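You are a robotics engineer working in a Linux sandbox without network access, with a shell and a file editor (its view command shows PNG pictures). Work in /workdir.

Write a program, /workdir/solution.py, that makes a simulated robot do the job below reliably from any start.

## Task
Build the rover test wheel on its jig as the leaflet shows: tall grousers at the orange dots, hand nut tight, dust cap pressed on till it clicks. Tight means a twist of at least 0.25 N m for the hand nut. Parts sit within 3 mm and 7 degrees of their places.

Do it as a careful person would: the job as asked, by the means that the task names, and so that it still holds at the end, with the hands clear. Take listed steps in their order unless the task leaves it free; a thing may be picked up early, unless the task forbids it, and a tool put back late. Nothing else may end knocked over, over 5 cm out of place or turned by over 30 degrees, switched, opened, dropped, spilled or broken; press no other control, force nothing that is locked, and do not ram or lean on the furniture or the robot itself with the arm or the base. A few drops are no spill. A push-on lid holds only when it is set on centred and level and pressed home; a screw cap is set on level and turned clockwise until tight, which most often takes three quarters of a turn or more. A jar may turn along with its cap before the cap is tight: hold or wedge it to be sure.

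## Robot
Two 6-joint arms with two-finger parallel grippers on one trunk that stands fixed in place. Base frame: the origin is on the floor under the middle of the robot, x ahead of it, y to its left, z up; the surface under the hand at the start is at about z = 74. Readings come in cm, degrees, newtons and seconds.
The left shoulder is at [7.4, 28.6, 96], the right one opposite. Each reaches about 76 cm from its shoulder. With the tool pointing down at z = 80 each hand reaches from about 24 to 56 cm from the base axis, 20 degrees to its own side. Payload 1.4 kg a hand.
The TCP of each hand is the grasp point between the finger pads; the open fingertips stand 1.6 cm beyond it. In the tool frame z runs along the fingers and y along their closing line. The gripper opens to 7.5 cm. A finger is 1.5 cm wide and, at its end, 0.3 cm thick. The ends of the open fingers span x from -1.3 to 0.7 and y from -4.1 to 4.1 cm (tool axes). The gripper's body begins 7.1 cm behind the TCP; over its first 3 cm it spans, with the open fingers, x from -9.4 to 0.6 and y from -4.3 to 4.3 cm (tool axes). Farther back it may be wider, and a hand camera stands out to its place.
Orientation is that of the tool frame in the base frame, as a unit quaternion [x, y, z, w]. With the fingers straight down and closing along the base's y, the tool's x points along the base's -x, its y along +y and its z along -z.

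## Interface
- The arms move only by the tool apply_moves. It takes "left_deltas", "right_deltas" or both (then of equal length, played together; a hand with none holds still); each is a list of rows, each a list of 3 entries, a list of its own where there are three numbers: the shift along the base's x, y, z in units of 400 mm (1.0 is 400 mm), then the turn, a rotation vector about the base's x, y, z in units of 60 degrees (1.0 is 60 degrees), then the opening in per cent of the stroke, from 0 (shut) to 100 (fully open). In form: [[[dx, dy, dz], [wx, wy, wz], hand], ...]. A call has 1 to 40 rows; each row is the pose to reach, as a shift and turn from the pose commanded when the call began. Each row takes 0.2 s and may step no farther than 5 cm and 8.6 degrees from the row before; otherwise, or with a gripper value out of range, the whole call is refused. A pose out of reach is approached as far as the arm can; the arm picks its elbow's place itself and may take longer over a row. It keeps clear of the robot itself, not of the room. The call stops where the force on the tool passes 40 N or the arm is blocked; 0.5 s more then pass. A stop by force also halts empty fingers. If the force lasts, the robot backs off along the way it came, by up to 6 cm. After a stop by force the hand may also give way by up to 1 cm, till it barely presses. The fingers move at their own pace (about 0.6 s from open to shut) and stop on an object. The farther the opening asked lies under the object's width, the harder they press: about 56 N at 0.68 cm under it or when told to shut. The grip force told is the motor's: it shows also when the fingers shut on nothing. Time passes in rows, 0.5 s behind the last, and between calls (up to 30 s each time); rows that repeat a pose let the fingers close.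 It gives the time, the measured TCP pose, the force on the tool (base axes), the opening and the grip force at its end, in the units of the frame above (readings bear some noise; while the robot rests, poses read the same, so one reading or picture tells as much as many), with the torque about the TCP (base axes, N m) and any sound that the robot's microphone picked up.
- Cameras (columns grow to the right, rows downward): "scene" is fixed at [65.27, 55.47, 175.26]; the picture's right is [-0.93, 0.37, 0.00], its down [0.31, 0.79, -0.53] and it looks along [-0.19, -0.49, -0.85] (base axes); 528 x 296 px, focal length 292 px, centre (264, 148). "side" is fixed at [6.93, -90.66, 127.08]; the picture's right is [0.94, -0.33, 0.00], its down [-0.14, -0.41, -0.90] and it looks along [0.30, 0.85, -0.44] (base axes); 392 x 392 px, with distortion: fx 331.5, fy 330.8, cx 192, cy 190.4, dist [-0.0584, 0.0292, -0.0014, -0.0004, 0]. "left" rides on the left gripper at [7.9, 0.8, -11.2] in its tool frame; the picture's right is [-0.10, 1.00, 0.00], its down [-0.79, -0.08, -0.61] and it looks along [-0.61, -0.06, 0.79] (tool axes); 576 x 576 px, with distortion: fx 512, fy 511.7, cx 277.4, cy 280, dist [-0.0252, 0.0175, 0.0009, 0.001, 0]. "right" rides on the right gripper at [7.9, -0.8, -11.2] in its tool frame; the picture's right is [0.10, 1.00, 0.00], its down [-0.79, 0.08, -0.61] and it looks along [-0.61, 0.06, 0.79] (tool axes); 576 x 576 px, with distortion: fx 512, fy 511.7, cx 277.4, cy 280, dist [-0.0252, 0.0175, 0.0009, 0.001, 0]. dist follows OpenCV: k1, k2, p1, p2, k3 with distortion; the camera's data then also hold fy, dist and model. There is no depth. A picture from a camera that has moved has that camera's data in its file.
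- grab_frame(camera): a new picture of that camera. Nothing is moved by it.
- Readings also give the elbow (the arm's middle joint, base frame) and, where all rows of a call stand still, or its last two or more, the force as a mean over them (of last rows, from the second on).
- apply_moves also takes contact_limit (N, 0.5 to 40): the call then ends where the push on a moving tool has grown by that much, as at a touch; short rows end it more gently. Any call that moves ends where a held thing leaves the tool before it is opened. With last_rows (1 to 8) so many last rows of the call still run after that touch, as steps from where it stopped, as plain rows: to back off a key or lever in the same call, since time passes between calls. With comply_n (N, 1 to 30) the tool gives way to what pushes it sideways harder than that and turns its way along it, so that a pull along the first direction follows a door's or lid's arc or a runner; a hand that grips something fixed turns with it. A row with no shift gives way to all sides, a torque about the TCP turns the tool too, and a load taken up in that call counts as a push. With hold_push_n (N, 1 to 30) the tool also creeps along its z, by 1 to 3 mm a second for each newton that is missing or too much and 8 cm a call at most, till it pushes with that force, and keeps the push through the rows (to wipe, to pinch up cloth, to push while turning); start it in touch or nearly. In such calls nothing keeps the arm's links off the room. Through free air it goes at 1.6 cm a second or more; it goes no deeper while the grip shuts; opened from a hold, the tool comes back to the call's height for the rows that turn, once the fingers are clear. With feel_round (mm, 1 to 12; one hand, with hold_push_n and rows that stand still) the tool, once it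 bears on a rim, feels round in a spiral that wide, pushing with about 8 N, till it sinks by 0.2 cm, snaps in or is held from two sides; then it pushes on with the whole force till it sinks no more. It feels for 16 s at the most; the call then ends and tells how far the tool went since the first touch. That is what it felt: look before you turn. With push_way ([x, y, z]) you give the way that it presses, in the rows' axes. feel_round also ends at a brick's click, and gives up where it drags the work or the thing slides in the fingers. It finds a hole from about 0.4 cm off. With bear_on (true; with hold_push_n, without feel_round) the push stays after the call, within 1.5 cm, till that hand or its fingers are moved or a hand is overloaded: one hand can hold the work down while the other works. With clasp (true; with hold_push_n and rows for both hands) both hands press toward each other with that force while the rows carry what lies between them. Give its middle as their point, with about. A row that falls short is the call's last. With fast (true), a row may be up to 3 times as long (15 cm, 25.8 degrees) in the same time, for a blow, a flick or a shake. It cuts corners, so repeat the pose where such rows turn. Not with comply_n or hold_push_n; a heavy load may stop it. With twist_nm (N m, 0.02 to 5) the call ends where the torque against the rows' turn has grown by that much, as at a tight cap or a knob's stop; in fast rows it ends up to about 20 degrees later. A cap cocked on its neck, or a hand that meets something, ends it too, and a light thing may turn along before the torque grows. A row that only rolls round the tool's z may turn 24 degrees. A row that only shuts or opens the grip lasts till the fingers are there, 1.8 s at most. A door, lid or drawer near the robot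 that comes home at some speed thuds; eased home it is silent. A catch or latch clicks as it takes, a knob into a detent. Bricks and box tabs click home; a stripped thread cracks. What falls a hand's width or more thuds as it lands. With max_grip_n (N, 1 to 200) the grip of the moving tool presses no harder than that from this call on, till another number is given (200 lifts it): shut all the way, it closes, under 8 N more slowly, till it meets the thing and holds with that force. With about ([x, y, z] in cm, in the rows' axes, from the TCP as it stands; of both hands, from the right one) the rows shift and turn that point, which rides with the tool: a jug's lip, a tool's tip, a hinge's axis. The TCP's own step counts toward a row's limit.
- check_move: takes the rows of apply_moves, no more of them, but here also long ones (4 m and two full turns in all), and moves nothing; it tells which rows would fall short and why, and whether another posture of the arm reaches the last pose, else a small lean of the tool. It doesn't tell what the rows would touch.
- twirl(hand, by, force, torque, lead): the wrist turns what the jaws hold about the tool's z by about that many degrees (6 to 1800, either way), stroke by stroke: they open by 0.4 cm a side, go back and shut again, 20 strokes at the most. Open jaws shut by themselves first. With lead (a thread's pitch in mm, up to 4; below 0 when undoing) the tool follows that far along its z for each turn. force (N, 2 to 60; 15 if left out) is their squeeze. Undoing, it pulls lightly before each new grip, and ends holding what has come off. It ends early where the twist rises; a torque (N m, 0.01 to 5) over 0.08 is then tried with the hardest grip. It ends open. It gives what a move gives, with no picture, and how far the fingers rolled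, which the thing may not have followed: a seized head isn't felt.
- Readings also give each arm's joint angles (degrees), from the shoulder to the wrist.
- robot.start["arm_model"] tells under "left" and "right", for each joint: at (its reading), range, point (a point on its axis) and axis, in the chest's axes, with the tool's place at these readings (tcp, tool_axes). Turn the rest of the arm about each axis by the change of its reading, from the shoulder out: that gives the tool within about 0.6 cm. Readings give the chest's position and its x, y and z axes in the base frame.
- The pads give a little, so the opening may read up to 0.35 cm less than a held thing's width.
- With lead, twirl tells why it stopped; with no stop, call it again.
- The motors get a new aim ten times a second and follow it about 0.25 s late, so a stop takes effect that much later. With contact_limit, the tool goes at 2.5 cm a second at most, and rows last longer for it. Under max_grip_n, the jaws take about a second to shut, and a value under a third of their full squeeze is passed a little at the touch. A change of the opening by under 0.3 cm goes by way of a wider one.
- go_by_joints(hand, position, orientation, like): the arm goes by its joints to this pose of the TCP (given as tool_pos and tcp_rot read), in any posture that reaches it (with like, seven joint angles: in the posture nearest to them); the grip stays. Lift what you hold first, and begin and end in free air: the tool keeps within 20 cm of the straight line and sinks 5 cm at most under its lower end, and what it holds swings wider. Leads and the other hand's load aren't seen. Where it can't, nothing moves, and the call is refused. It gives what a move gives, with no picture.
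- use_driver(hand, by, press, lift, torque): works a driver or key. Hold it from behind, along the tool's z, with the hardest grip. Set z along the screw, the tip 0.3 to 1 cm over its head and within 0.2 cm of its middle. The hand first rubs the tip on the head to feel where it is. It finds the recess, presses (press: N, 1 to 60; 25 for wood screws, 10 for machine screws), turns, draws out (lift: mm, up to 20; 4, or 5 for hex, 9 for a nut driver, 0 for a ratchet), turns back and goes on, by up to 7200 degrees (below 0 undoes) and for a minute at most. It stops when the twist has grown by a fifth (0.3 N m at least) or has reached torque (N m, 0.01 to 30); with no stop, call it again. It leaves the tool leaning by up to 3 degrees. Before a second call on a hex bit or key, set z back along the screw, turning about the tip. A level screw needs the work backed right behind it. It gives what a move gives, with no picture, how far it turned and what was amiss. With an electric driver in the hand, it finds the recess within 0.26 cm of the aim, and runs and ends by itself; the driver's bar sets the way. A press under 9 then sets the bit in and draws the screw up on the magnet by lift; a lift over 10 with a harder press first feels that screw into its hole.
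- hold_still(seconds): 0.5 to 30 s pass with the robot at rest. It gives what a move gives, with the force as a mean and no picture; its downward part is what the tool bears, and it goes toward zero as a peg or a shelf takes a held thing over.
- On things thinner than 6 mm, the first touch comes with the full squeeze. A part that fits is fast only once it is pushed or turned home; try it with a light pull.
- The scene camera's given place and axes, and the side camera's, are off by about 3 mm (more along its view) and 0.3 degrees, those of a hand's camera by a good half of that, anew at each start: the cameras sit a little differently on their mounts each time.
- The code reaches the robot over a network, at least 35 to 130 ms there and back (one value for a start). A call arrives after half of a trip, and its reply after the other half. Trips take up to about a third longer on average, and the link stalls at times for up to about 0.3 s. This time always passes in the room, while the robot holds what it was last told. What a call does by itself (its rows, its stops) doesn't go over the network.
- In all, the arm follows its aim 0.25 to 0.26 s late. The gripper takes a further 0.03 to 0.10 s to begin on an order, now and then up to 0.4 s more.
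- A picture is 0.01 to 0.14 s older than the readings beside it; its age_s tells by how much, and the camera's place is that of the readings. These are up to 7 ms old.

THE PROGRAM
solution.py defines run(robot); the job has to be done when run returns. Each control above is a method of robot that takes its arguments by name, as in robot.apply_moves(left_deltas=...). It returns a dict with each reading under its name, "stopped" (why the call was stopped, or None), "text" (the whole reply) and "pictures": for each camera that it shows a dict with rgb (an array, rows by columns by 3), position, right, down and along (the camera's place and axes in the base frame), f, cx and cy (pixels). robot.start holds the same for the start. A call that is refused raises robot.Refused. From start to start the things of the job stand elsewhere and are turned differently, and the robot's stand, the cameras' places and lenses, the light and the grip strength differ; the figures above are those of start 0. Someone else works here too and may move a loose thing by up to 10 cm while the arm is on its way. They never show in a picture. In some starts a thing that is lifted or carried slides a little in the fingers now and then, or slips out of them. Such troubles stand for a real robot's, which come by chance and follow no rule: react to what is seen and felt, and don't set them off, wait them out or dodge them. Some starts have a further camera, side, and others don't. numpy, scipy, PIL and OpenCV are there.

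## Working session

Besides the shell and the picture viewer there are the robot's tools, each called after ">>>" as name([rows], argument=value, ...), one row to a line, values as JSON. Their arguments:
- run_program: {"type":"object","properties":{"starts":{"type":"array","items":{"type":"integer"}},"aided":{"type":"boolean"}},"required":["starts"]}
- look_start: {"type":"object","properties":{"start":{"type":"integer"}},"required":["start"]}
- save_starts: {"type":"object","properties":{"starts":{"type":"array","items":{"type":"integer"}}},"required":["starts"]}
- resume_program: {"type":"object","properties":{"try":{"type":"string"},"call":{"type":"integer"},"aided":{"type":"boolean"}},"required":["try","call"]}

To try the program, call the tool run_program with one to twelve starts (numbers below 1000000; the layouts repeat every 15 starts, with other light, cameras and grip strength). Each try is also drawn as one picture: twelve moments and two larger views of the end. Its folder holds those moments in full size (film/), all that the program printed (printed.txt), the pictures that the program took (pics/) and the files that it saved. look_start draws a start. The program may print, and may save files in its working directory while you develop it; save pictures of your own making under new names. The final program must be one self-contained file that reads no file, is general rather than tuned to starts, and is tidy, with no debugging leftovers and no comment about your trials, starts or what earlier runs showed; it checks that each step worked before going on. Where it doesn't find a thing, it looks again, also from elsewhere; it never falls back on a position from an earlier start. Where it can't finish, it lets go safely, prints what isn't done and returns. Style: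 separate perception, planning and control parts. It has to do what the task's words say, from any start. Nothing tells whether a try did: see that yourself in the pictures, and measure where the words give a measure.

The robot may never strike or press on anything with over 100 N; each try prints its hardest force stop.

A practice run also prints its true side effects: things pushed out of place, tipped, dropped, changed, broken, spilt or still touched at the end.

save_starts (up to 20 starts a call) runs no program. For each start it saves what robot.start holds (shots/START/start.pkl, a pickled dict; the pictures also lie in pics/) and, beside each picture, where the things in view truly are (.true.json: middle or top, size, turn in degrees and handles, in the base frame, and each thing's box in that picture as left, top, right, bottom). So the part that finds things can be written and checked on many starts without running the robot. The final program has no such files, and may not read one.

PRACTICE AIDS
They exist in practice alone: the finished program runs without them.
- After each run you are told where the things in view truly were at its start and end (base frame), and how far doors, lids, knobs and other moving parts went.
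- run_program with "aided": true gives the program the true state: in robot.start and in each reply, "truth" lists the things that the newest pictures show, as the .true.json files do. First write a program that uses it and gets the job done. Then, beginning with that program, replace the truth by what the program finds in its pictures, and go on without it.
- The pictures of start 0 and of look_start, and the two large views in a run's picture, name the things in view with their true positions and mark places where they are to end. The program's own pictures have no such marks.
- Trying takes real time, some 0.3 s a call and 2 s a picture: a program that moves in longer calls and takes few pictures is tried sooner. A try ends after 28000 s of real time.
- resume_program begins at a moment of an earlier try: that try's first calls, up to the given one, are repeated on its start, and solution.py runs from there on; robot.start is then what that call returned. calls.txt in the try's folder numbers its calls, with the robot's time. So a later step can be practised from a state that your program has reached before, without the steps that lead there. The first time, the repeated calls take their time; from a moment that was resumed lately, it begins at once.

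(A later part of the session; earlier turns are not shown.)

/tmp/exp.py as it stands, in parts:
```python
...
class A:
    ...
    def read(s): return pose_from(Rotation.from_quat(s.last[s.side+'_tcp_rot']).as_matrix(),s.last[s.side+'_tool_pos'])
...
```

```bash
cd /workdir && head -30 solution.py; grep -n -i "trial\|earlier\|practice\|start [0-9]\|debug\|TODO\|open(\|pickle\|truth" solution.py; python - <<'E'
import ast,re,collections
s=open('solution.py').read(); t=ast.parse(s)
names=collections.Counter(re.findall(r'[A-Za-z_]\w*',s))
defs=[n.name for n in ast.walk(t) if isinstance(n,(ast.FunctionDef,ast.ClassDef))]+[n.id for n in ast.walk(t) if isinstance(n,ast.Name) and isinstance(n.ctx,ast.Store)]+[a.asname or a.name for n in ast.walk(t) if isinstance(n,(ast.Import,ast.ImportFrom)) for a in n.names]
print('used once:',sorted({d for d in defs if names[d]==1}))
E
```

```text
"""Builds the rover test wheel on its jig.

The parts of this file: geometry, models, perception, planning, control and the task.
Lengths are in cm and angles in degrees; poses are 4x4 matrices in the base frame.
"""
import contextlib
import itertools
import math
import re

import cv2
import numpy as np
from scipy.linalg import block_diag
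from scipy.optimize import linear_sum_assignment
from scipy.spatial import ConvexHull
from scipy.spatial.transform import Rotation


class Trouble(Exception):
    """A step did not work out."""


# ======================================================================================
# Geometry
# ======================================================================================

X, Y, Z = 0, 1, 2
RAD = math.pi / 180
inv = np.linalg.inv
norm = np.linalg.norm
used once: []
```

>>> run_program(starts=[162,163,164,165,166,168,170,172,173,174,175,176], aided=false)

```text
start 162: the program ran to its end; ended at 1007 s after 487 calls; force stops 0; side effects: none; picture: runs/035_start162/film.png
truly, at the start (base frame, cm): hub spacer middle [38.4, 22.1, 75.8], turned 83.0 degrees; wheel drum middle [53.7, 38.3, 78.0], turned -90.0 degrees; tall grouser middle [31.5, 11.0, 77.8], turned -49.0 degrees; short grouser middle [35.7, 0.5, 77.8], turned -160.0 degrees; tall grouser middle [32.4, 23.9, 77.8], turned -50.0 degrees; short grouser middle [30.8, -15.8, 77.8], turned 130.0 degrees; tall grouser middle [39.1, 27.7, 77.8], turned 13.0 degrees; short grouser middle [29.9, -20.6, 77.8], turned -172.0 degrees; tall grouser middle [37.2, 32.2, 77.8], turned 9.0 degrees; short grouser middle [27.1, -25.3, 76.8], turned -179.0 degrees; tall grouser middle [40.4, 36.9, 77.8], turned 93.0 degrees; short grouser middle [31.7, -28.3, 77.8], turned -169.0 degrees; wheel cover middle [53.0, -36.5, 75.8], turned -160.0 degrees; thick washer middle [58.0, -15.3, 76.3], turned -90.0 degrees; hand nut middle [44.3, -16.8, 75.9], turned -4.0 degrees; dust cap middle [48.9, 24.2, 75.8], turned 55.0 degrees
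truly, at the end (base frame, cm): hub spacer middle [50.4, 3.3, 79.8], turned 175.0 degrees; wheel drum middle [50.5, 3.2, 80.6], turned -165.0 degrees; tall grouser middle [53.0, -5.9, 80.7], turned -75.0 degrees; short grouser middle [41.5, 3.7, 80.7], turned 177.0 degrees; tall grouser middle [42.6, -1.9, 80.7], turned -147.0 degrees; short grouser middle [48.1, 11.9, 80.7], turned 105.0 degrees; tall grouser middle [43.1, 9.1, 80.7], turned 141.0 degrees; short grouser middle [47.3, -5.2, 80.7], turned -112.0 degrees; tall grouser middle [59.9, 2.8, 80.7], turned -3.0 degrees; short grouser middle [58.0, 8.1, 80.7], turned 33.0 degrees; tall grouser middle [53.8, 12.1, 80.7], turned 69.0 degrees; short grouser middle [57.5, -2.4, 80.7], turned -39.0 degrees; wheel cover middle [50.5, 3.2, 84.4], turned -91.0 degrees; thick washer middle [50.5, 3.2, 85.4], turned -65.0 degrees; hand nut middle [50.5, 3.2, 86.7], turned -72.0 degrees; dust cap middle [50.5, 3.2, 88.7], turned 43.0 degrees
The wheel is built: the hand nut bore 0.64 N m and the dust cap clicked.

start 163: the program ran to its end; ended at 1134 s after 501 calls; force stops 0; side effects: none; picture: runs/035_start163/film.png
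truly, at the start (base frame, cm): hub spacer middle [56.7, 12.3, 75.8], turned -92.0 degrees; wheel drum middle [52.0, 32.7, 78.0], turned -90.0 degrees; tall grouser middle [40.5, 11.6, 77.8], turned 54.0 degrees; short grouser middle [30.1, -8.7, 77.8], turned -47.0 degrees; tall grouser middle [33.8, 15.1, 77.8], turned 55.0 degrees; short grouser middle [44.8, -17.4, 77.8], turned -14.0 degrees; tall grouser middle [45.2, 20.6, 77.8], turned 174.0 degrees; short grouser middle [41.6, -21.2, 77.8], turned -51.0 degrees; tall grouser middle [38.6, 23.8, 77.8], turned 27.0 degrees; short grouser middle [25.3, -32.3, 75.0], turned -145.0 degrees; tall grouser middle [30.4, 28.9, 77.8], turned 150.0 degrees; short grouser middle [32.5, -32.7, 77.8], turned -5.0 degrees; wheel cover middle [48.2, -36.6, 75.8], turned -78.0 degrees; thick washer middle [58.0, -20.3, 76.3], turned -90.0 degrees; hand nut middle [49.5, -20.3, 75.9], turned 90.0 degrees; dust cap middle [48.4, 15.2, 75.8], turned 102.0 degrees
truly, at the end (base frame, cm): hub spacer middle [50.6, -1.7, 79.8], turned -105.0 degrees; wheel drum middle [50.5, -1.7, 80.6], turned -164.0 degrees; tall grouser middle [53.7, 7.2, 80.7], turned 70.0 degrees; short grouser middle [48.0, 6.9, 80.7], turned 108.0 degrees; tall grouser middle [60.0, -1.9, 80.7], turned -2.0 degrees; short grouser middle [47.5, -10.2, 80.7], turned -110.0 degrees; tall grouser middle [42.8, -7.1, 80.7], turned -146.0 degrees; short grouser middle [57.7, -7.2, 80.7], turned -38.0 degrees; tall grouser middle [53.2, -10.8, 80.7], turned -74.0 degrees; short grouser middle [58.0, 3.3, 80.7], turned 34.0 degrees; tall grouser middle [43.1, 4.0, 80.7], turned 142.0 degrees; short grouser middle [41.5, -1.4, 80.7], turned 178.0 degrees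; wheel cover middle [50.5, -1.8, 84.4], turned -20.0 degrees; thick washer middle [50.5, -1.7, 85.4], turned -95.0 degrees; hand nut middle [50.5, -1.8, 86.7], turned -2.0 degrees; dust cap middle [50.5, -1.8, 88.7], turned 86.0 degrees
The wheel is built: the hand nut bore 0.63 N m and the dust cap clicked.

start 164: the program ran to its end; ended at 935 s after 408 calls; force stops 0; side effects: none; picture: runs/035_start164/film.png
truly, at the start (base frame, cm): hub spacer middle [51.5, 32.1, 75.8], turned 85.0 degrees; wheel drum middle [47.0, 47.7, 78.0], turned -90.0 degrees; tall grouser middle [27.5, 22.1, 77.8], turned -9.0 degrees; short grouser middle [29.1, 8.0, 77.8], turned -147.0 degrees; tall grouser middle [33.5, 31.3, 77.8], turned -74.0 degrees; short grouser middle [39.5, -1.4, 77.8], turned 14.0 degrees; tall grouser middle [29.2, 34.2, 77.8], turned 180.0 degrees; short grouser middle [36.9, -6.0, 77.8], turned 23.0 degrees; tall grouser middle [27.0, 38.5, 77.8], turned -70.0 degrees; short grouser middle [27.4, -10.1, 77.8], turned -100.0 degrees; tall grouser middle [26.2, 46.6, 77.8], turned -90.0 degrees; short grouser middle [34.5, -20.6, 77.8], turned -31.0 degrees; wheel cover middle [47.0, -21.3, 75.8], turned -90.0 degrees; thick washer middle [53.0, -5.3, 76.3], turned -90.0 degrees; hand nut middle [47.2, -5.3, 75.9], turned 92.0 degrees; dust cap middle [41.5, 31.2, 75.8], turned 90.0 degrees
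truly, at the end (base frame, cm): hub spacer middle [45.6, 13.3, 79.8], turned 71.0 degrees; wheel drum middle [45.5, 13.2, 80.6], turned -164.0 degrees; tall grouser middle [48.1, 4.1, 80.7], turned -74.0 degrees; short grouser middle [42.4, 4.7, 80.7], turned -110.0 degrees; tall grouser middle [37.7, 7.9, 80.7], turned -146.0 degrees; short grouser middle [53.0, 18.3, 80.7], turned 34.0 degrees; tall grouser middle [48.8, 22.1, 80.7], turned 70.0 degrees; short grouser middle [43.1, 21.9, 80.7], turned 106.0 degrees; tall grouser middle [55.0, 12.8, 80.7], turned -2.0 degrees; short grouser middle [36.5, 13.5, 80.7], turned 178.0 degrees; tall grouser middle [38.1, 19.1, 80.7], turned 142.0 degrees; short grouser middle [52.6, 7.7, 80.7], turned -38.0 degrees; wheel cover middle [45.5, 13.2, 84.4], turned -19.0 degrees; thick washer middle [45.5, 13.3, 85.5], turned -78.0 degrees; hand nut middle [45.5, 13.2, 86.7], turned 40.0 degrees; dust cap middle [45.5, 13.2, 88.7], turned 74.0 degrees
The wheel is built: the hand nut bore 0.56 N m and the dust cap clicked.

start 165: the program ran to its end; ended at 920 s after 438 calls; force stops 0; side effects: none; picture: runs/035_start165/film.png
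truly, at the start (base frame, cm): hub spacer middle [29.5, -0.6, 75.8], turned -131.0 degrees; wheel drum middle [46.6, 38.4, 78.0], turned -111.0 degrees; tall grouser middle [26.5, 8.8, 77.8], turned -94.0 degrees; short grouser middle [32.4, -12.1, 77.8], turned 113.0 degrees; tall grouser middle [35.7, 17.1, 77.8], turned 169.0 degrees; short grouser middle [32.6, -19.2, 77.8], turned -139.0 degrees; tall grouser middle [23.0, 22.8, 76.8], turned 69.0 degrees; short grouser middle [29.7, -22.8, 77.8], turned -180.0 degrees; tall grouser middle [31.6, 25.6, 77.8], turned -67.0 degrees; short grouser middle [24.0, -26.2, 77.8], turned -171.0 degrees; short grouser middle [32.9, -37.7, 77.8], turned -88.0 degrees; wheel cover middle [47.0, -36.3, 75.8], turned -90.0 degrees; thick washer middle [53.0, -20.3, 76.3], turned -90.0 degrees; hand nut middle [41.3, -20.1, 75.9], turned 11.0 degrees; dust cap middle [38.0, 11.7, 75.8], turned 94.0 degrees; wheel kit board middle [41.0, -1.8, 75.2], turned -90.0 degrees
truly, at the end (base frame, cm): wheel drum middle [45.5, -1.8, 80.6], turned -164.0 degrees; tall grouser middle [48.2, -10.9, 80.7], turned -74.0 degrees; tall grouser middle [48.7, 7.1, 80.7], turned 70.0 degrees; short grouser middle [36.5, -1.5, 80.7], turned 178.0 degrees; tall grouser middle [38.0, 4.0, 80.7], turned 142.0 degrees; short grouser middle [43.0, 6.9, 80.7], turned 106.0 degrees; tall grouser middle [54.9, -2.1, 80.7], turned -2.0 degrees; short grouser middle [42.4, -10.3, 80.7], turned -110.0 degrees; short grouser middle [52.6, -7.4, 80.7], turned -38.0 degrees; wheel cover middle [45.5, -1.7, 84.4], turned -19.0 degrees; thick washer middle [45.5, -1.7, 85.5], turned -66.0 degrees; hand nut middle [45.5, -1.8, 86.7], turned -39.0 degrees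; dust cap middle [45.5, -1.8, 88.7], turned 76.0 degrees
The wheel is built: the hand nut bore 0.58 N m and the dust cap clicked.

start 166: the program ran to its end; ended at 953 s after 444 calls; force stops 0; side effects: none; picture: runs/035_start166/film.png
truly, at the start (base frame, cm): hub spacer middle [65.1, 22.5, 75.8], turned 98.0 degrees; wheel drum middle [49.8, 50.8, 78.0], turned 166.0 degrees; tall grouser middle [32.8, 19.5, 76.8], turned -86.0 degrees; short grouser middle [36.4, -2.9, 77.8], turned -18.0 degrees; tall grouser middle [39.2, 23.7, 77.8], turned 180.0 degrees; short grouser middle [37.6, -8.0, 77.8], turned 101.0 degrees; tall grouser middle [45.1, 25.7, 77.8], turned -75.0 degrees; short grouser middle [39.6, -12.8, 77.8], turned -180.0 degrees; tall grouser middle [43.8, 32.9, 77.8], turned -116.0 degrees; short grouser middle [31.0, -21.5, 74.5], turned -70.0 degrees; tall grouser middle [34.7, 45.5, 77.8], turned -90.0 degrees; short grouser middle [40.6, -27.6, 77.8], turned 23.0 degrees; wheel cover middle [53.3, -33.7, 75.8], turned 99.0 degrees; thick washer middle [63.0, -10.3, 76.3], turned -90.0 degrees; hand nut middle [56.1, -14.8, 75.9], turned 18.0 degrees; dust cap middle [51.0, 22.7, 75.8], turned 172.0 degrees
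truly, at the end (base frame, cm): hub spacer middle [55.5, 8.3, 79.8], turned 67.0 degrees; wheel drum middle [55.5, 8.2, 80.6], turned 124.0 degrees; tall grouser middle [64.9, 7.8, 80.7], turned -2.0 degrees; short grouser middle [63.0, 13.2, 80.7], turned 34.0 degrees; tall grouser middle [58.8, 17.1, 80.7], turned 70.0 degrees; short grouser middle [53.1, 16.9, 80.7], turned 106.0 degrees; tall grouser middle [58.0, -0.9, 80.7], turned -74.0 degrees; short grouser middle [52.3, -0.2, 80.7], turned -111.0 degrees; tall grouser middle [48.1, 14.1, 80.7], turned 142.0 degrees; short grouser middle [62.6, 2.6, 80.7], turned -38.0 degrees; tall grouser middle [47.6, 3.0, 80.7], turned -146.0 degrees; short grouser middle [46.5, 8.6, 80.7], turned 177.0 degrees; wheel cover middle [55.5, 8.2, 84.4], turned 125.0 degrees; thick washer middle [55.4, 8.3, 85.4], turned -85.0 degrees; hand nut middle [55.5, 8.2, 86.7], turned -104.0 degrees; dust cap middle [55.5, 8.2, 88.7], turned 140.0 degrees
The wheel is built: the hand nut bore 0.59 N m and the dust cap clicked.

start 168: the program ran to its end; ended at 1076 s after 492 calls; force stops 0; side effects: none; picture: runs/035_start168/film.png
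truly, at the start (base frame, cm): hub spacer middle [30.5, -3.4, 75.8], turned -103.0 degrees; wheel drum middle [42.0, 36.3, 78.0], turned 2.0 degrees; tall grouser middle [27.9, 5.2, 77.8], turned -136.0 degrees; short grouser middle [20.7, -18.0, 74.5], turned -89.0 degrees; tall grouser middle [32.8, 11.9, 77.8], turned 62.0 degrees; short grouser middle [20.7, -28.9, 74.5], turned -44.0 degrees; tall grouser middle [26.7, 13.7, 77.8], turned -29.0 degrees; short grouser middle [24.5, -32.0, 77.8], turned -69.0 degrees; tall grouser middle [35.1, 19.8, 77.8], turned 39.0 degrees; short grouser middle [22.5, -36.7, 76.8], turned 45.0 degrees; tall grouser middle [26.5, 27.5, 77.8], turned 57.0 degrees; short grouser middle [29.2, -42.6, 77.8], turned 176.0 degrees; wheel cover middle [44.7, -40.7, 75.8], turned 169.0 degrees; thick washer middle [53.0, -25.3, 76.3], turned -90.0 degrees; hand nut middle [37.1, -24.0, 75.9], turned 164.0 degrees; dust cap middle [39.9, 14.5, 75.8], turned 24.0 degrees
truly, at the end (base frame, cm): hub spacer middle [45.6, -6.8, 79.8], turned -86.0 degrees; wheel drum middle [45.5, -6.8, 80.6], turned -20.0 degrees; tall grouser middle [37.6, -12.0, 80.7], turned -146.0 degrees; short grouser middle [53.0, -1.8, 80.7], turned 33.0 degrees; tall grouser middle [54.9, -7.2, 80.7], turned -2.0 degrees; short grouser middle [43.1, 1.9, 80.7], turned 106.0 degrees; tall grouser middle [48.1, -15.9, 80.7], turned -74.0 degrees; short grouser middle [42.3, -15.2, 80.7], turned -110.0 degrees; tall grouser middle [48.8, 2.1, 80.7], turned 70.0 degrees; short grouser middle [36.5, -6.4, 80.7], turned 178.0 degrees; tall grouser middle [38.1, -0.9, 80.7], turned 142.0 degrees; short grouser middle [52.6, -12.4, 80.7], turned -38.0 degrees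; wheel cover middle [45.5, -6.8, 84.4], turned -163.0 degrees; thick washer middle [45.5, -6.7, 85.5], turned -64.0 degrees; hand nut middle [45.5, -6.8, 86.7], turned 108.0 degrees; dust cap middle [45.5, -6.8, 88.7], turned -7.0 degrees
The wheel is built: the hand nut bore 0.58 N m and the dust cap clicked.

start 170: the program ran to its end; ended at 939 s after 433 calls; force stops 0; side effects: none; picture: runs/035_start170/film.png
truly, at the start (base frame, cm): hub spacer middle [29.7, 35.5, 75.8], turned -125.0 degrees; wheel drum middle [50.1, 39.4, 78.0], turned 10.0 degrees; tall grouser middle [34.1, 1.4, 77.8], turned -105.0 degrees; short grouser middle [33.9, -6.7, 77.8], turned 44.0 degrees; tall grouser middle [33.4, 14.7, 77.8], turned -125.0 degrees; short grouser middle [38.1, -16.6, 77.8], turned 113.0 degrees; tall grouser middle [25.4, 21.5, 75.5], turned 151.0 degrees; short grouser middle [32.3, -20.3, 77.8], turned 171.0 degrees; tall grouser middle [38.8, 20.7, 77.8], turned 155.0 degrees; short grouser middle [32.1, -25.8, 77.8], turned -139.0 degrees; tall grouser middle [30.6, 26.5, 77.8], turned -168.0 degrees; short grouser middle [32.3, -38.5, 77.8], turned -34.0 degrees; wheel cover middle [49.9, -38.1, 75.8], turned -54.0 degrees; thick washer middle [58.0, -20.3, 76.3], turned -90.0 degrees; hand nut middle [48.8, -17.6, 75.9], turned 24.0 degrees; dust cap middle [40.9, 16.3, 75.8], turned 15.0 degrees
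truly, at the end (base frame, cm): hub spacer middle [50.5, -1.7, 79.8], turned 145.0 degrees; wheel drum middle [50.5, -1.8, 80.6], turned -91.0 degrees; tall grouser middle [53.3, -10.8, 80.7], turned -73.0 degrees; short grouser middle [57.9, 3.4, 80.7], turned 35.0 degrees; tall grouser middle [42.7, -7.1, 80.7], turned -145.0 degrees; short grouser middle [47.9, 6.8, 80.7], turned 107.0 degrees; tall grouser middle [60.0, -1.9, 80.7], turned -1.0 degrees; short grouser middle [41.5, -1.5, 80.7], turned 179.0 degrees; tall grouser middle [53.6, 7.1, 80.7], turned 71.0 degrees; tall grouser middle [43.0, 3.9, 80.7], turned 143.0 degrees; short grouser middle [47.5, -10.3, 80.7], turned -109.0 degrees; wheel cover middle [50.5, -1.7, 84.4], turned -19.0 degrees; thick washer middle [50.6, -1.7, 85.4], turned -79.0 degrees; hand nut middle [50.5, -1.8, 86.7], turned -58.0 degrees; dust cap middle [50.5, -1.8, 88.7], turned 1.0 degrees
The wheel is built: the hand nut bore 0.65 N m and the dust cap clicked.

start 172: the program ran to its end; ended at 1014 s after 470 calls; force stops 0; side effects: none; picture: runs/035_start172/film.png
truly, at the start (base frame, cm): hub spacer middle [57.2, 24.4, 75.8], turned 74.0 degrees; wheel drum middle [52.0, 42.7, 78.0], turned -90.0 degrees; tall grouser middle [44.7, 21.3, 77.8], turned -128.0 degrees; short grouser middle [26.2, 1.8, 74.5], turned 49.0 degrees; tall grouser middle [31.9, 24.6, 77.8], turned -1.0 degrees; short grouser middle [32.9, -3.9, 77.8], turned 129.0 degrees; tall grouser middle [39.9, 29.1, 77.8], turned 121.0 degrees; short grouser middle [39.0, -17.3, 77.8], turned -73.0 degrees; tall grouser middle [29.6, 33.5, 77.8], turned -59.0 degrees; short grouser middle [31.4, -21.3, 77.8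], turned -16.0 degrees; tall grouser middle [36.4, 43.3, 77.8], turned -24.0 degrees; short grouser middle [38.6, -28.0, 77.8], turned 14.0 degrees; wheel cover middle [53.3, -29.6, 75.8], turned -75.0 degrees; thick washer middle [58.0, -10.3, 76.3], turned -90.0 degrees; hand nut middle [46.4, -11.9, 75.9], turned -24.0 degrees; dust cap middle [48.9, 26.4, 75.8], turned 177.0 degrees
truly, at the end (base frame, cm): hub spacer middle [50.5, 8.3, 79.8], turned 45.0 degrees; wheel drum middle [50.5, 8.2, 80.6], turned -165.0 degrees; tall grouser middle [43.1, 14.1, 80.7], turned 141.0 degrees; short grouser middle [57.5, 2.6, 80.7], turned -38.0 degrees; tall grouser middle [53.0, -0.9, 80.7], turned -75.0 degrees; short grouser middle [48.1, 16.9, 80.7], turned 105.0 degrees; tall grouser middle [53.8, 17.1, 80.7], turned 69.0 degrees; short grouser middle [47.4, -0.2, 80.7], turned -110.0 degrees; tall grouser middle [42.6, 3.0, 80.7], turned -147.0 degrees; short grouser middle [58.0, 13.2, 80.7], turned 33.0 degrees; tall grouser middle [59.9, 7.9, 80.7], turned -3.0 degrees; wheel cover middle [50.5, 8.2, 84.4], turned -20.0 degrees; thick washer middle [50.5, 8.3, 85.4], turned -66.0 degrees; hand nut middle [50.5, 8.2, 86.7], turned -89.0 degrees; dust cap middle [50.5, 8.2, 88.7], turned 145.0 degrees
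The wheel is built: the hand nut bore 0.65 N m and the dust cap clicked.

start 173: the program ran to its end; ended at 943 s after 441 calls; force stops 0; side effects: none; picture: runs/035_start173/film.png
truly, at the start (base frame, cm): hub spacer middle [40.3, 12.5, 75.8], turned 145.0 degrees; wheel drum middle [43.0, 34.8, 78.0], turned 175.0 degrees; tall grouser middle [20.9, 3.8, 74.5], turned 93.0 degrees; short grouser middle [29.7, -7.3, 77.8], turned 152.0 degrees; tall grouser middle [25.7, 11.6, 77.8], turned -18.0 degrees; short grouser middle [30.9, -15.2, 77.8], turned 149.0 degrees; tall grouser middle [35.1, 21.7, 77.8], turned -89.0 degrees; short grouser middle [22.6, -24.2, 76.8], turned -167.0 degrees; tall grouser middle [22.7, 26.7, 76.8], turned 70.0 degrees; short grouser middle [29.7, -28.3, 77.8], turned -180.0 degrees; tall grouser middle [24.9, 35.0, 77.8], turned 85.0 degrees; short grouser middle [22.3, -30.5, 76.8], turned 89.0 degrees; wheel cover middle [39.5, -42.6, 75.8], turned -15.0 degrees; thick washer middle [53.0, -20.3, 76.3], turned -90.0 degrees; hand nut middle [38.2, -22.1, 75.9], turned 138.0 degrees; dust cap middle [42.8, 20.6, 75.8], turned -38.0 degrees
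truly, at the end (base frame, cm): hub spacer middle [45.5, -1.8, 79.8], turned 130.0 degrees; wheel drum middle [45.5, -1.8, 80.6], turned 125.0 degrees; tall grouser middle [55.0, -1.9, 80.7], turned -1.0 degrees; short grouser middle [42.9, 6.8, 80.7], turned 107.0 degrees; tall grouser middle [48.4, -10.8, 80.7], turned -73.0 degrees; short grouser middle [36.5, -1.7, 80.7], turned 179.0 degrees; tall grouser middle [37.8, -7.3, 80.7], turned -145.0 degrees; short grouser middle [42.6, -10.3, 80.7], turned -108.0 degrees; tall grouser middle [38.0, 3.9, 80.7], turned 143.0 degrees; short grouser middle [52.8, -7.1, 80.7], turned -37.0 degrees; tall grouser middle [48.6, 7.2, 80.7], turned 71.0 degrees; short grouser middle [52.9, 3.5, 80.7], turned 35.0 degrees; wheel cover middle [45.5, -1.8, 84.4], turned 53.0 degrees; thick washer middle [45.4, -1.8, 85.5], turned -47.0 degrees; hand nut middle [45.5, -1.8, 86.7], turned 99.0 degrees; dust cap middle [45.5, -1.8, 88.7], turned -65.0 degrees
The wheel is built: the hand nut bore 0.58 N m and the dust cap clicked.

start 174: the program ran to its end; ended at 956 s after 439 calls; force stops 0; side effects: none; picture: runs/035_start174/film.png
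truly, at the start (base frame, cm): hub spacer middle [57.1, 26.5, 75.8], turned 109.0 degrees; wheel drum middle [51.8, 46.3, 78.0], turned -19.0 degrees; tall grouser middle [36.5, 12.3, 77.8], turned 96.0 degrees; short grouser middle [29.4, -3.5, 77.8], turned -7.0 degrees; tall grouser middle [40.8, 20.2, 77.8], turned -168.0 degrees; short grouser middle [40.8, -8.7, 77.8], turned -82.0 degrees; tall grouser middle [39.9, 24.1, 77.8], turned 128.0 degrees; short grouser middle [30.8, -10.7, 77.8], turned 81.0 degrees; tall grouser middle [32.7, 32.0, 77.8], turned 162.0 degrees; short grouser middle [25.3, -17.2, 74.5], turned -72.0 degrees; tall grouser middle [37.6, 37.7, 77.8], turned 18.0 degrees; short grouser middle [39.7, -16.8, 77.8], turned 127.0 degrees; wheel cover middle [54.2, -30.8, 75.8], turned -91.0 degrees; thick washer middle [58.0, -10.3, 76.3], turned -90.0 degrees; hand nut middle [51.5, -13.1, 75.9], turned -171.0 degrees; dust cap middle [46.3, 28.4, 75.8], turned -85.0 degrees
truly, at the end (base frame, cm): hub spacer middle [50.5, 8.3, 79.8], turned 77.0 degrees; wheel drum middle [50.5, 8.2, 80.6], turned -92.0 degrees; tall grouser middle [53.8, 17.1, 80.7], turned 70.0 degrees; short grouser middle [58.0, 13.2, 80.7], turned 34.0 degrees; tall grouser middle [53.1, -0.9, 80.7], turned -74.0 degrees; short grouser middle [47.4, -0.2, 80.7], turned -109.0 degrees; tall grouser middle [43.1, 14.1, 80.7], turned 142.0 degrees; short grouser middle [48.1, 16.9, 80.7], turned 106.0 degrees; tall grouser middle [42.7, 3.0, 80.7], turned -146.0 degrees; short grouser middle [57.6, 2.6, 80.7], turned -38.0 degrees; tall grouser middle [60.0, 7.8, 80.7], turned -2.0 degrees; short grouser middle [41.5, 8.6, 80.7], turned 178.0 degrees; wheel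 cover middle [50.5, 8.2, 84.4], turned -19.0 degrees; thick washer middle [50.5, 8.3, 85.4], turned -66.0 degrees; hand nut middle [50.5, 8.2, 86.7], turned 130.0 degrees; dust cap middle [50.5, 8.2, 88.7], turned -115.0 degrees
The wheel is built: the hand nut bore 0.59 N m and the dust cap clicked.

start 175: the program ran to its end; ended at 949 s after 434 calls; force stops 0; side effects: none; picture: runs/035_start175/film.png
truly, at the start (base frame, cm): hub spacer middle [56.1, 19.2, 75.8], turned -127.0 degrees; wheel drum middle [50.5, 36.8, 78.0], turned -51.0 degrees; tall grouser middle [37.8, 0.0, 77.8], turned -46.0 degrees; short grouser middle [36.3, -11.8, 77.8], turned -56.0 degrees; tall grouser middle [31.8, 9.4, 77.8], turned 94.0 degrees; short grouser middle [43.2, -19.3, 77.8], turned 163.0 degrees; tall grouser middle [43.1, 14.3, 77.8], turned -171.0 degrees; short grouser middle [25.3, -24.6, 75.0], turned 167.0 degrees; tall grouser middle [42.4, 21.8, 77.8], turned 31.0 degrees; short grouser middle [33.1, -31.9, 77.8], turned 27.0 degrees; tall grouser middle [34.4, 31.4, 77.8], turned 175.0 degrees; short grouser middle [32.2, -43.2, 77.8], turned 91.0 degrees; wheel cover middle [47.6, -50.3, 75.8], turned 152.0 degrees; thick washer middle [58.0, -25.3, 76.3], turned -90.0 degrees; hand nut middle [49.4, -20.7, 75.9], turned -31.0 degrees; dust cap middle [48.7, 15.5, 75.8], turned 15.0 degrees
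truly, at the end (base frame, cm): hub spacer middle [50.5, -6.7, 79.8], turned -130.0 degrees; wheel drum middle [50.5, -6.8, 80.6], turned -91.0 degrees; tall grouser middle [53.3, -15.8, 80.7], turned -73.0 degrees; short grouser middle [57.7, -12.2, 80.7], turned -37.0 degrees; tall grouser middle [59.9, -7.0, 80.7], turned -1.0 degrees; short grouser middle [47.6, -15.3, 80.7], turned -109.0 degrees; tall grouser middle [42.8, -12.2, 80.7], turned -145.0 degrees; short grouser middle [57.9, -1.6, 80.7], turned 35.0 degrees; tall grouser middle [53.6, 2.1, 80.7], turned 71.0 degrees; short grouser middle [47.9, 1.8, 80.7], turned 107.0 degrees; tall grouser middle [43.0, -1.1, 80.7], turned 143.0 degrees; short grouser middle [41.5, -6.6, 80.7], turned 179.0 degrees; wheel cover middle [50.5, -6.8, 84.4], turned -164.0 degrees; thick washer middle [50.5, -6.7, 85.4], turned -65.0 degrees; hand nut middle [50.5, -6.8, 86.7], turned -150.0 degrees; dust cap middle [50.5, -6.8, 88.7], turned -14.0 degrees
The wheel is built: the hand nut bore 0.57 N m and the dust cap clicked.

start 176: the program ran to its end; ended at 984 s after 458 calls; force stops 0; side effects: none; picture: runs/035_start176/film.png
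truly, at the start (base frame, cm): hub spacer middle [61.9, 19.0, 75.8], turned -169.0 degrees; wheel drum middle [57.0, 37.7, 78.0], turned -90.0 degrees; tall grouser middle [48.0, 17.3, 77.8], turned -129.0 degrees; short grouser middle [39.9, 0.9, 77.8], turned -142.0 degrees; tall grouser middle [34.6, 19.2, 77.8], turned -30.0 degrees; short grouser middle [37.1, -11.7, 77.8], turned 73.0 degrees; tall grouser middle [40.8, 26.6, 77.8], turned -30.0 degrees; short grouser middle [36.6, -16.9, 77.8], turned 16.0 degrees; tall grouser middle [36.5, 29.4, 77.8], turned -117.0 degrees; short grouser middle [32.6, -23.1, 76.8], turned -164.0 degrees; tall grouser middle [42.2, 45.9, 77.8], turned 90.0 degrees; short grouser middle [32.0, -27.6, 76.8], turned -78.0 degrees; wheel cover middle [56.7, -40.7, 75.8], turned -147.0 degrees; thick washer middle [63.0, -15.3, 76.3], turned -90.0 degrees; hand nut middle [54.5, -15.3, 75.9], turned 90.0 degrees; dust cap middle [51.5, 21.2, 75.8], turned 90.0 degrees
truly, at the end (base frame, cm): hub spacer middle [55.5, 3.3, 79.8], turned -177.0 degrees; wheel drum middle [55.5, 3.3, 80.6], turned -163.0 degrees; tall grouser middle [47.7, -2.1, 80.7], turned -145.0 degrees; short grouser middle [46.5, 3.4, 80.7], turned 179.0 degrees; tall grouser middle [58.2, -5.8, 80.7], turned -73.0 degrees; short grouser middle [53.0, 11.9, 80.7], turned 107.0 degrees; tall grouser middle [65.0, 3.0, 80.7], turned -1.0 degrees; short grouser middle [62.9, 8.4, 80.7], turned 35.0 degrees; tall grouser middle [48.0, 9.0, 80.7], turned 143.0 degrees; short grouser middle [52.5, -5.2, 80.7], turned -109.0 degrees; tall grouser middle [58.7, 12.2, 80.7], turned 71.0 degrees; short grouser middle [62.6, -2.3, 80.7], turned -37.0 degrees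; wheel cover middle [55.5, 3.2, 84.4], turned -93.0 degrees; thick washer middle [55.4, 3.3, 85.4], turned -86.0 degrees; hand nut middle [55.5, 3.2, 86.7], turned 2.0 degrees; dust cap middle [55.5, 3.2, 88.7], turned 72.0 degrees
The wheel is built: the hand nut bore 0.71 N m and the dust cap clicked.
```

```bash
cd /workdir; python seats.py 035_start165:45.5:-1.8:-146 035_start165:45.5:-1.8:34 035_start170:50.5:-1.8:-37 035_start172:50.5:8.2:177; python - <<'E'
import glob,re
for d in sorted(glob.glob('runs/035_start*')):
    L=[l.split() for l in open(d+'/calls.txt') if re.match(r'\d+ ',l)]
    gaps=[];n=0
    for l in L:
        if l[3]=='grab_frame': gaps.append(n); n=0
        else: n+=1
    print(d[-3:],''.join(str(g) if g<10 else f'({g})' for g in gaps[20:]), [' '.join(l) for l in L if len(l)>4][:3])
E
```

```text
162 112411511411614114141313151414241142411415151414141161411415131512411414164131414241614114141152(67)(23)1417 []
163 11241514181411814117141142411512411621411524118241161411414151415416411621417619541614114141151(73)24117 []
164 2114151411614114241152413161411611414141151411411411424114241152416141424141(66)1411(11)18 []
165 2124151416141141411624114241313141411524113142414241141413151411614161414141161(98)14116 []
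166 1124151141614141414141181411511411814114141141411824114161661541142411111614114141162(75)14117 []
168 1124151416241152411424114114115241142411514115414115161561541162261561541641171824161414141151(55)(13)14117 []
170 1124151431411614141411824114241161416411511411424114241141411514114141614115141151(78)24118 []
172 112415141161414141341411624114241172411824114141414114241162615615411511241614114241161(87)1418 []
173 1124115141161411524142411511411516156164114141414115141151411614164114241614114141151(68)24119 []
174 12141514161411414116141151411414114141152411524118141162615615411414161411514118152(72)1416 []
175 1124152241624131512411814141411524114141161411414116141141415415414141614114141181(73)24116 []
176 1214115141161411524114241141411414111171141131315141141141141411414111111521416141414142(71)(32)14119 []
```

View /tmp/sheet.png

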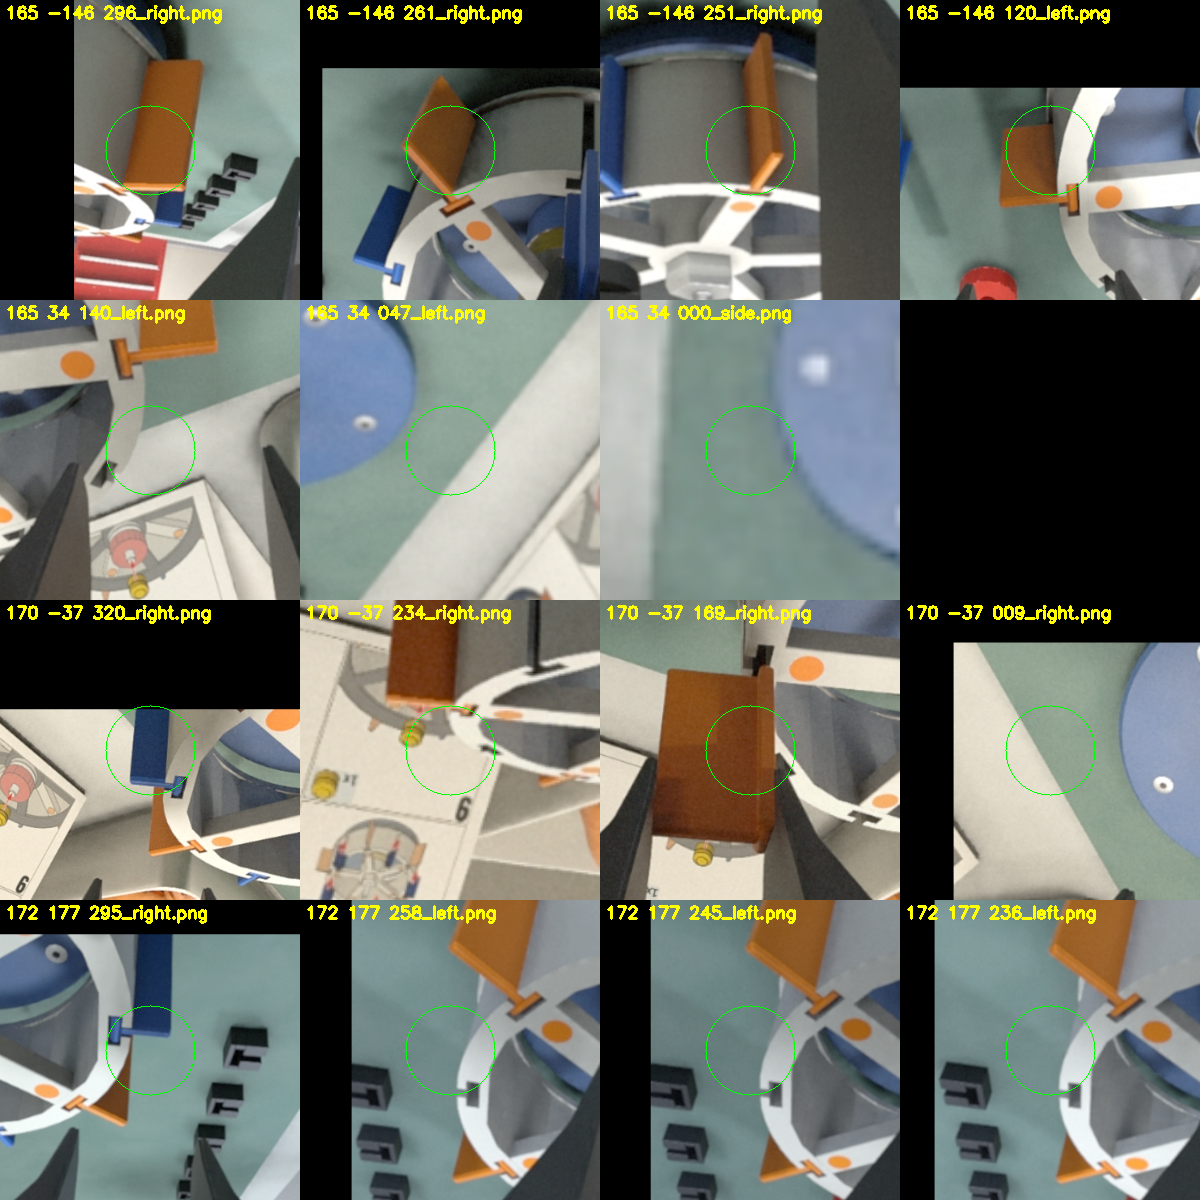

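```bash
cd /workdir && python - <<'E'
import glob,re,cv2,numpy as np
rows=[]
def pics(d): return [f for f in sorted(glob.glob(d+'/pics/*.png'),key=lambda f:int(f.split('/')[-1].split('_')[0])) if not f.split('/')[-1].startswith('000_')]
def tile(f,tag,n=156):
    im=cv2.resize(cv2.imread(f),(n,n),interpolation=cv2.INTER_AREA); cv2.putText(im,tag+' '+f.split('/')[-1][:3],(2,13),0,.45,(0,255,255),1); return im
ims=[]
for d in sorted(glob.glob('runs/035_start*')):
    L=[l.split() for l in open(d+'/calls.txt') if re.match(r'\d+ ',l)]; P=pics(d)
    gaps=[];cur=[];t=0
    for l in L:
        if l[3]=='grab_frame': gaps.append(cur); cur=[]
        else: cur.append(round(float(l[1])-t,1))
        t=float(l[1])
    assert len(P)==len(gaps)
    for k,g in enumerate(gaps):
        if k>22 and len(g)==3:
            print(d[-3:],P[k].split('/')[-1],g); ims+=[tile(P[k-1],d[-3:]),tile(P[k],d[-3:])]
while len(ims)%10: ims.append(ims[0]*0)
A=np.vstack([np.hstack(ims[i:i+10]) for i in range(0,len(ims),10)])
P=[f for f in pics('runs/035_start165') if 296<=int(f.split('/')[-1][:3])<=345]; ims=[tile(f,'165',260) for f in P]
while len(ims)%6: ims.append(ims[0]*0)
B=np.vstack([np.hstack(ims[i:i+6]) for i in range(0,len(ims),6)])
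cv2.imwrite('/tmp/sheet.png',np.vstack([A,B]))
E
```

```text
162 142_left.png [2.4, 0.8, 2.6]
162 148_left.png [2.0, 0.8, 2.7]
162 293_left.png [2.0, 0.8, 2.7]
162 350_left.png [2.5, 0.7, 2.7]
164 158_left.png [2.4, 0.9, 2.8]
165 175_left.png [2.4, 0.9, 2.7]
165 181_left.png [2.0, 0.8, 2.9]
165 224_right.png [2.0, 0.8, 2.5]
165 280_right.png [2.5, 0.8, 2.7]
170 098_left.png [1.0, 1.2, 3.3]
172 135_left.png [2.4, 0.9, 2.8]
175 123_right.png [2.4, 0.8, 2.7]
176 226_left.png [2.0, 0.8, 2.7]
176 232_left.png [2.0, 0.8, 2.8]
```

View /tmp/sheet.png

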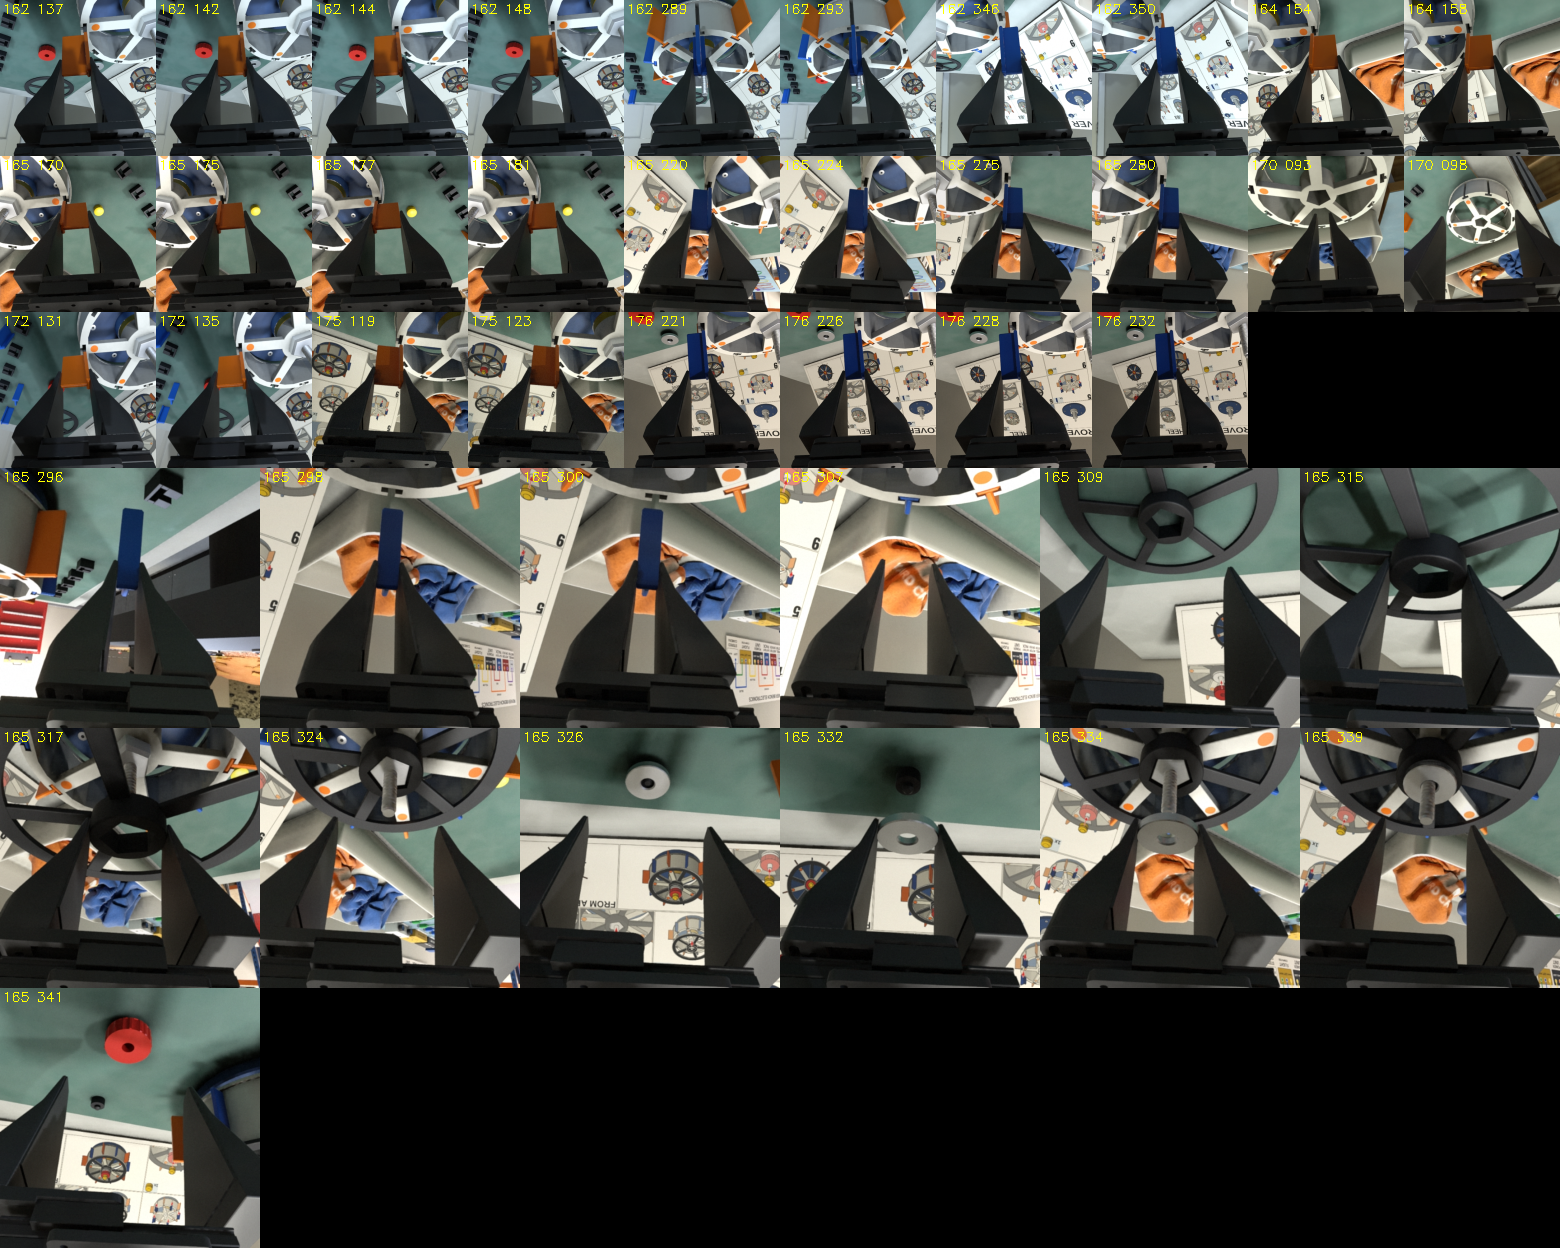

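```bash
cd /workdir && python - <<'E'
import glob,re,cv2,numpy as np
def pics(d): return [f for f in sorted(glob.glob(d+'/pics/*.png'),key=lambda f:int(f.split('/')[-1].split('_')[0])) if not f.split('/')[-1].startswith('000_')]
def tile(f,tag,n=156):
    im=cv2.resize(cv2.imread(f),(n,n),interpolation=cv2.INTER_AREA); cv2.putText(im,tag+' '+f.split('/')[-1][:3],(2,13),0,.45,(0,255,255),1); return im
ims=[]
for d in sorted(glob.glob('runs/035_start*')):
    L=[l.split() for l in open(d+'/calls.txt') if re.match(r'\d+ ',l)]; P=pics(d)
    gaps=[];cur=[];t=0
    for l in L:
        if l[3]=='grab_frame': gaps.append(cur); cur=[]
        else: cur.append(round(float(l[1])-t,1))
        t=float(l[1])
    n=[len(g) for g in gaps]; flagged=set()
    for k in range(23,len(n)-1):
        staged = n[k] in (5,6) and n[k-1] in (1,2) and n[k+1] in (4,6) and gaps[k][0]>2
        if n[k]>=3 and n[k+1]>=3 and not staged: flagged|={k-1,k,k+1}; print(d[-3:],P[k].split('/')[-1],gaps[k][-9:],gaps[k+1][:10])
        if n[k-2:k+3]==[2,2,6,1,5] or n[k-1:k+2]==[7,1,8]: flagged|={k-1,k,k+1}
    ims+=[tile(P[k],d[-3:]) for k in sorted(flagged)]
while len(ims)%10: ims.append(ims[0]*0)
cv2.imwrite('/tmp/sheet.png',np.vstack([np.hstack(ims[i:i+10]) for i in range(0,len(ims),10)]))
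E
```

```text
162 493_left.png [1.7, 4.9, 4.8, 2.0, 3.1, 0.8, 0.9, 1.2, 4.6] [3.6, 1.4, 1.0, 1.0, 0.9, 1.0, 1.0, 1.0, 0.9, 1.0]
163 375_right.png [2.9, 2.1, 5.8, 1.0, 5.8, 1.4, 2.7] [2.9, 2.0, 5.8, 5.8, 1.2, 2.9]
163 396_right.png [2.9, 2.0, 5.8, 1.5, 5.8, 1.4, 1.2, 0.9, 5.9] [4.0, 1.0, 1.0, 1.2, 3.0]
163 402_right.png [4.0, 1.0, 1.0, 1.2, 3.0] [1.4, 3.5, 1.5, 1.2]
168 509_right.png [1.7, 4.6, 5.0, 2.0, 3.2, 0.8, 0.9, 1.2, 4.5] [3.6, 1.0, 1.0, 0.9, 1.0, 1.0, 1.1, 1.0, 0.9, 1.0]
170 093_left.png [1.8, 3.5, 1.0, 1.1] [1.0, 1.2, 3.3]
172 135_left.png [2.4, 0.9, 2.8] [2.4, 1.4, 1.1, 1.3]
176 451_left.png [2.0, 5.2, 4.7, 1.4, 3.0, 0.8, 1.4, 1.2, 3.5] [3.6, 1.6, 0.9, 1.0, 1.0, 0.9, 1.0, 1.0, 1.0, 1.0]
```

View /tmp/sheet.png

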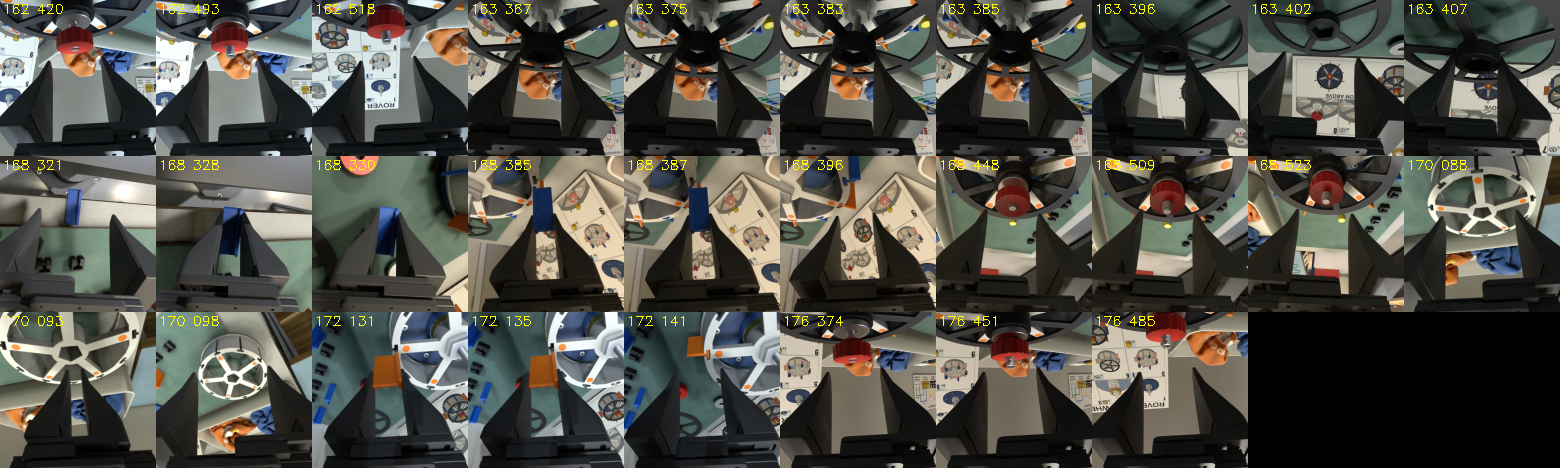

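```bash
cd /workdir && cmp solution.py /tmp/solution_035_clean.py && echo same && python3 -m py_compile solution.py && echo compiles && wc -l solution.py && grep -nE "open\(|np\.load|imread|pickle|truth|imwrite" solution.py | head
```

```text
same
compiles
2873 solution.py
```

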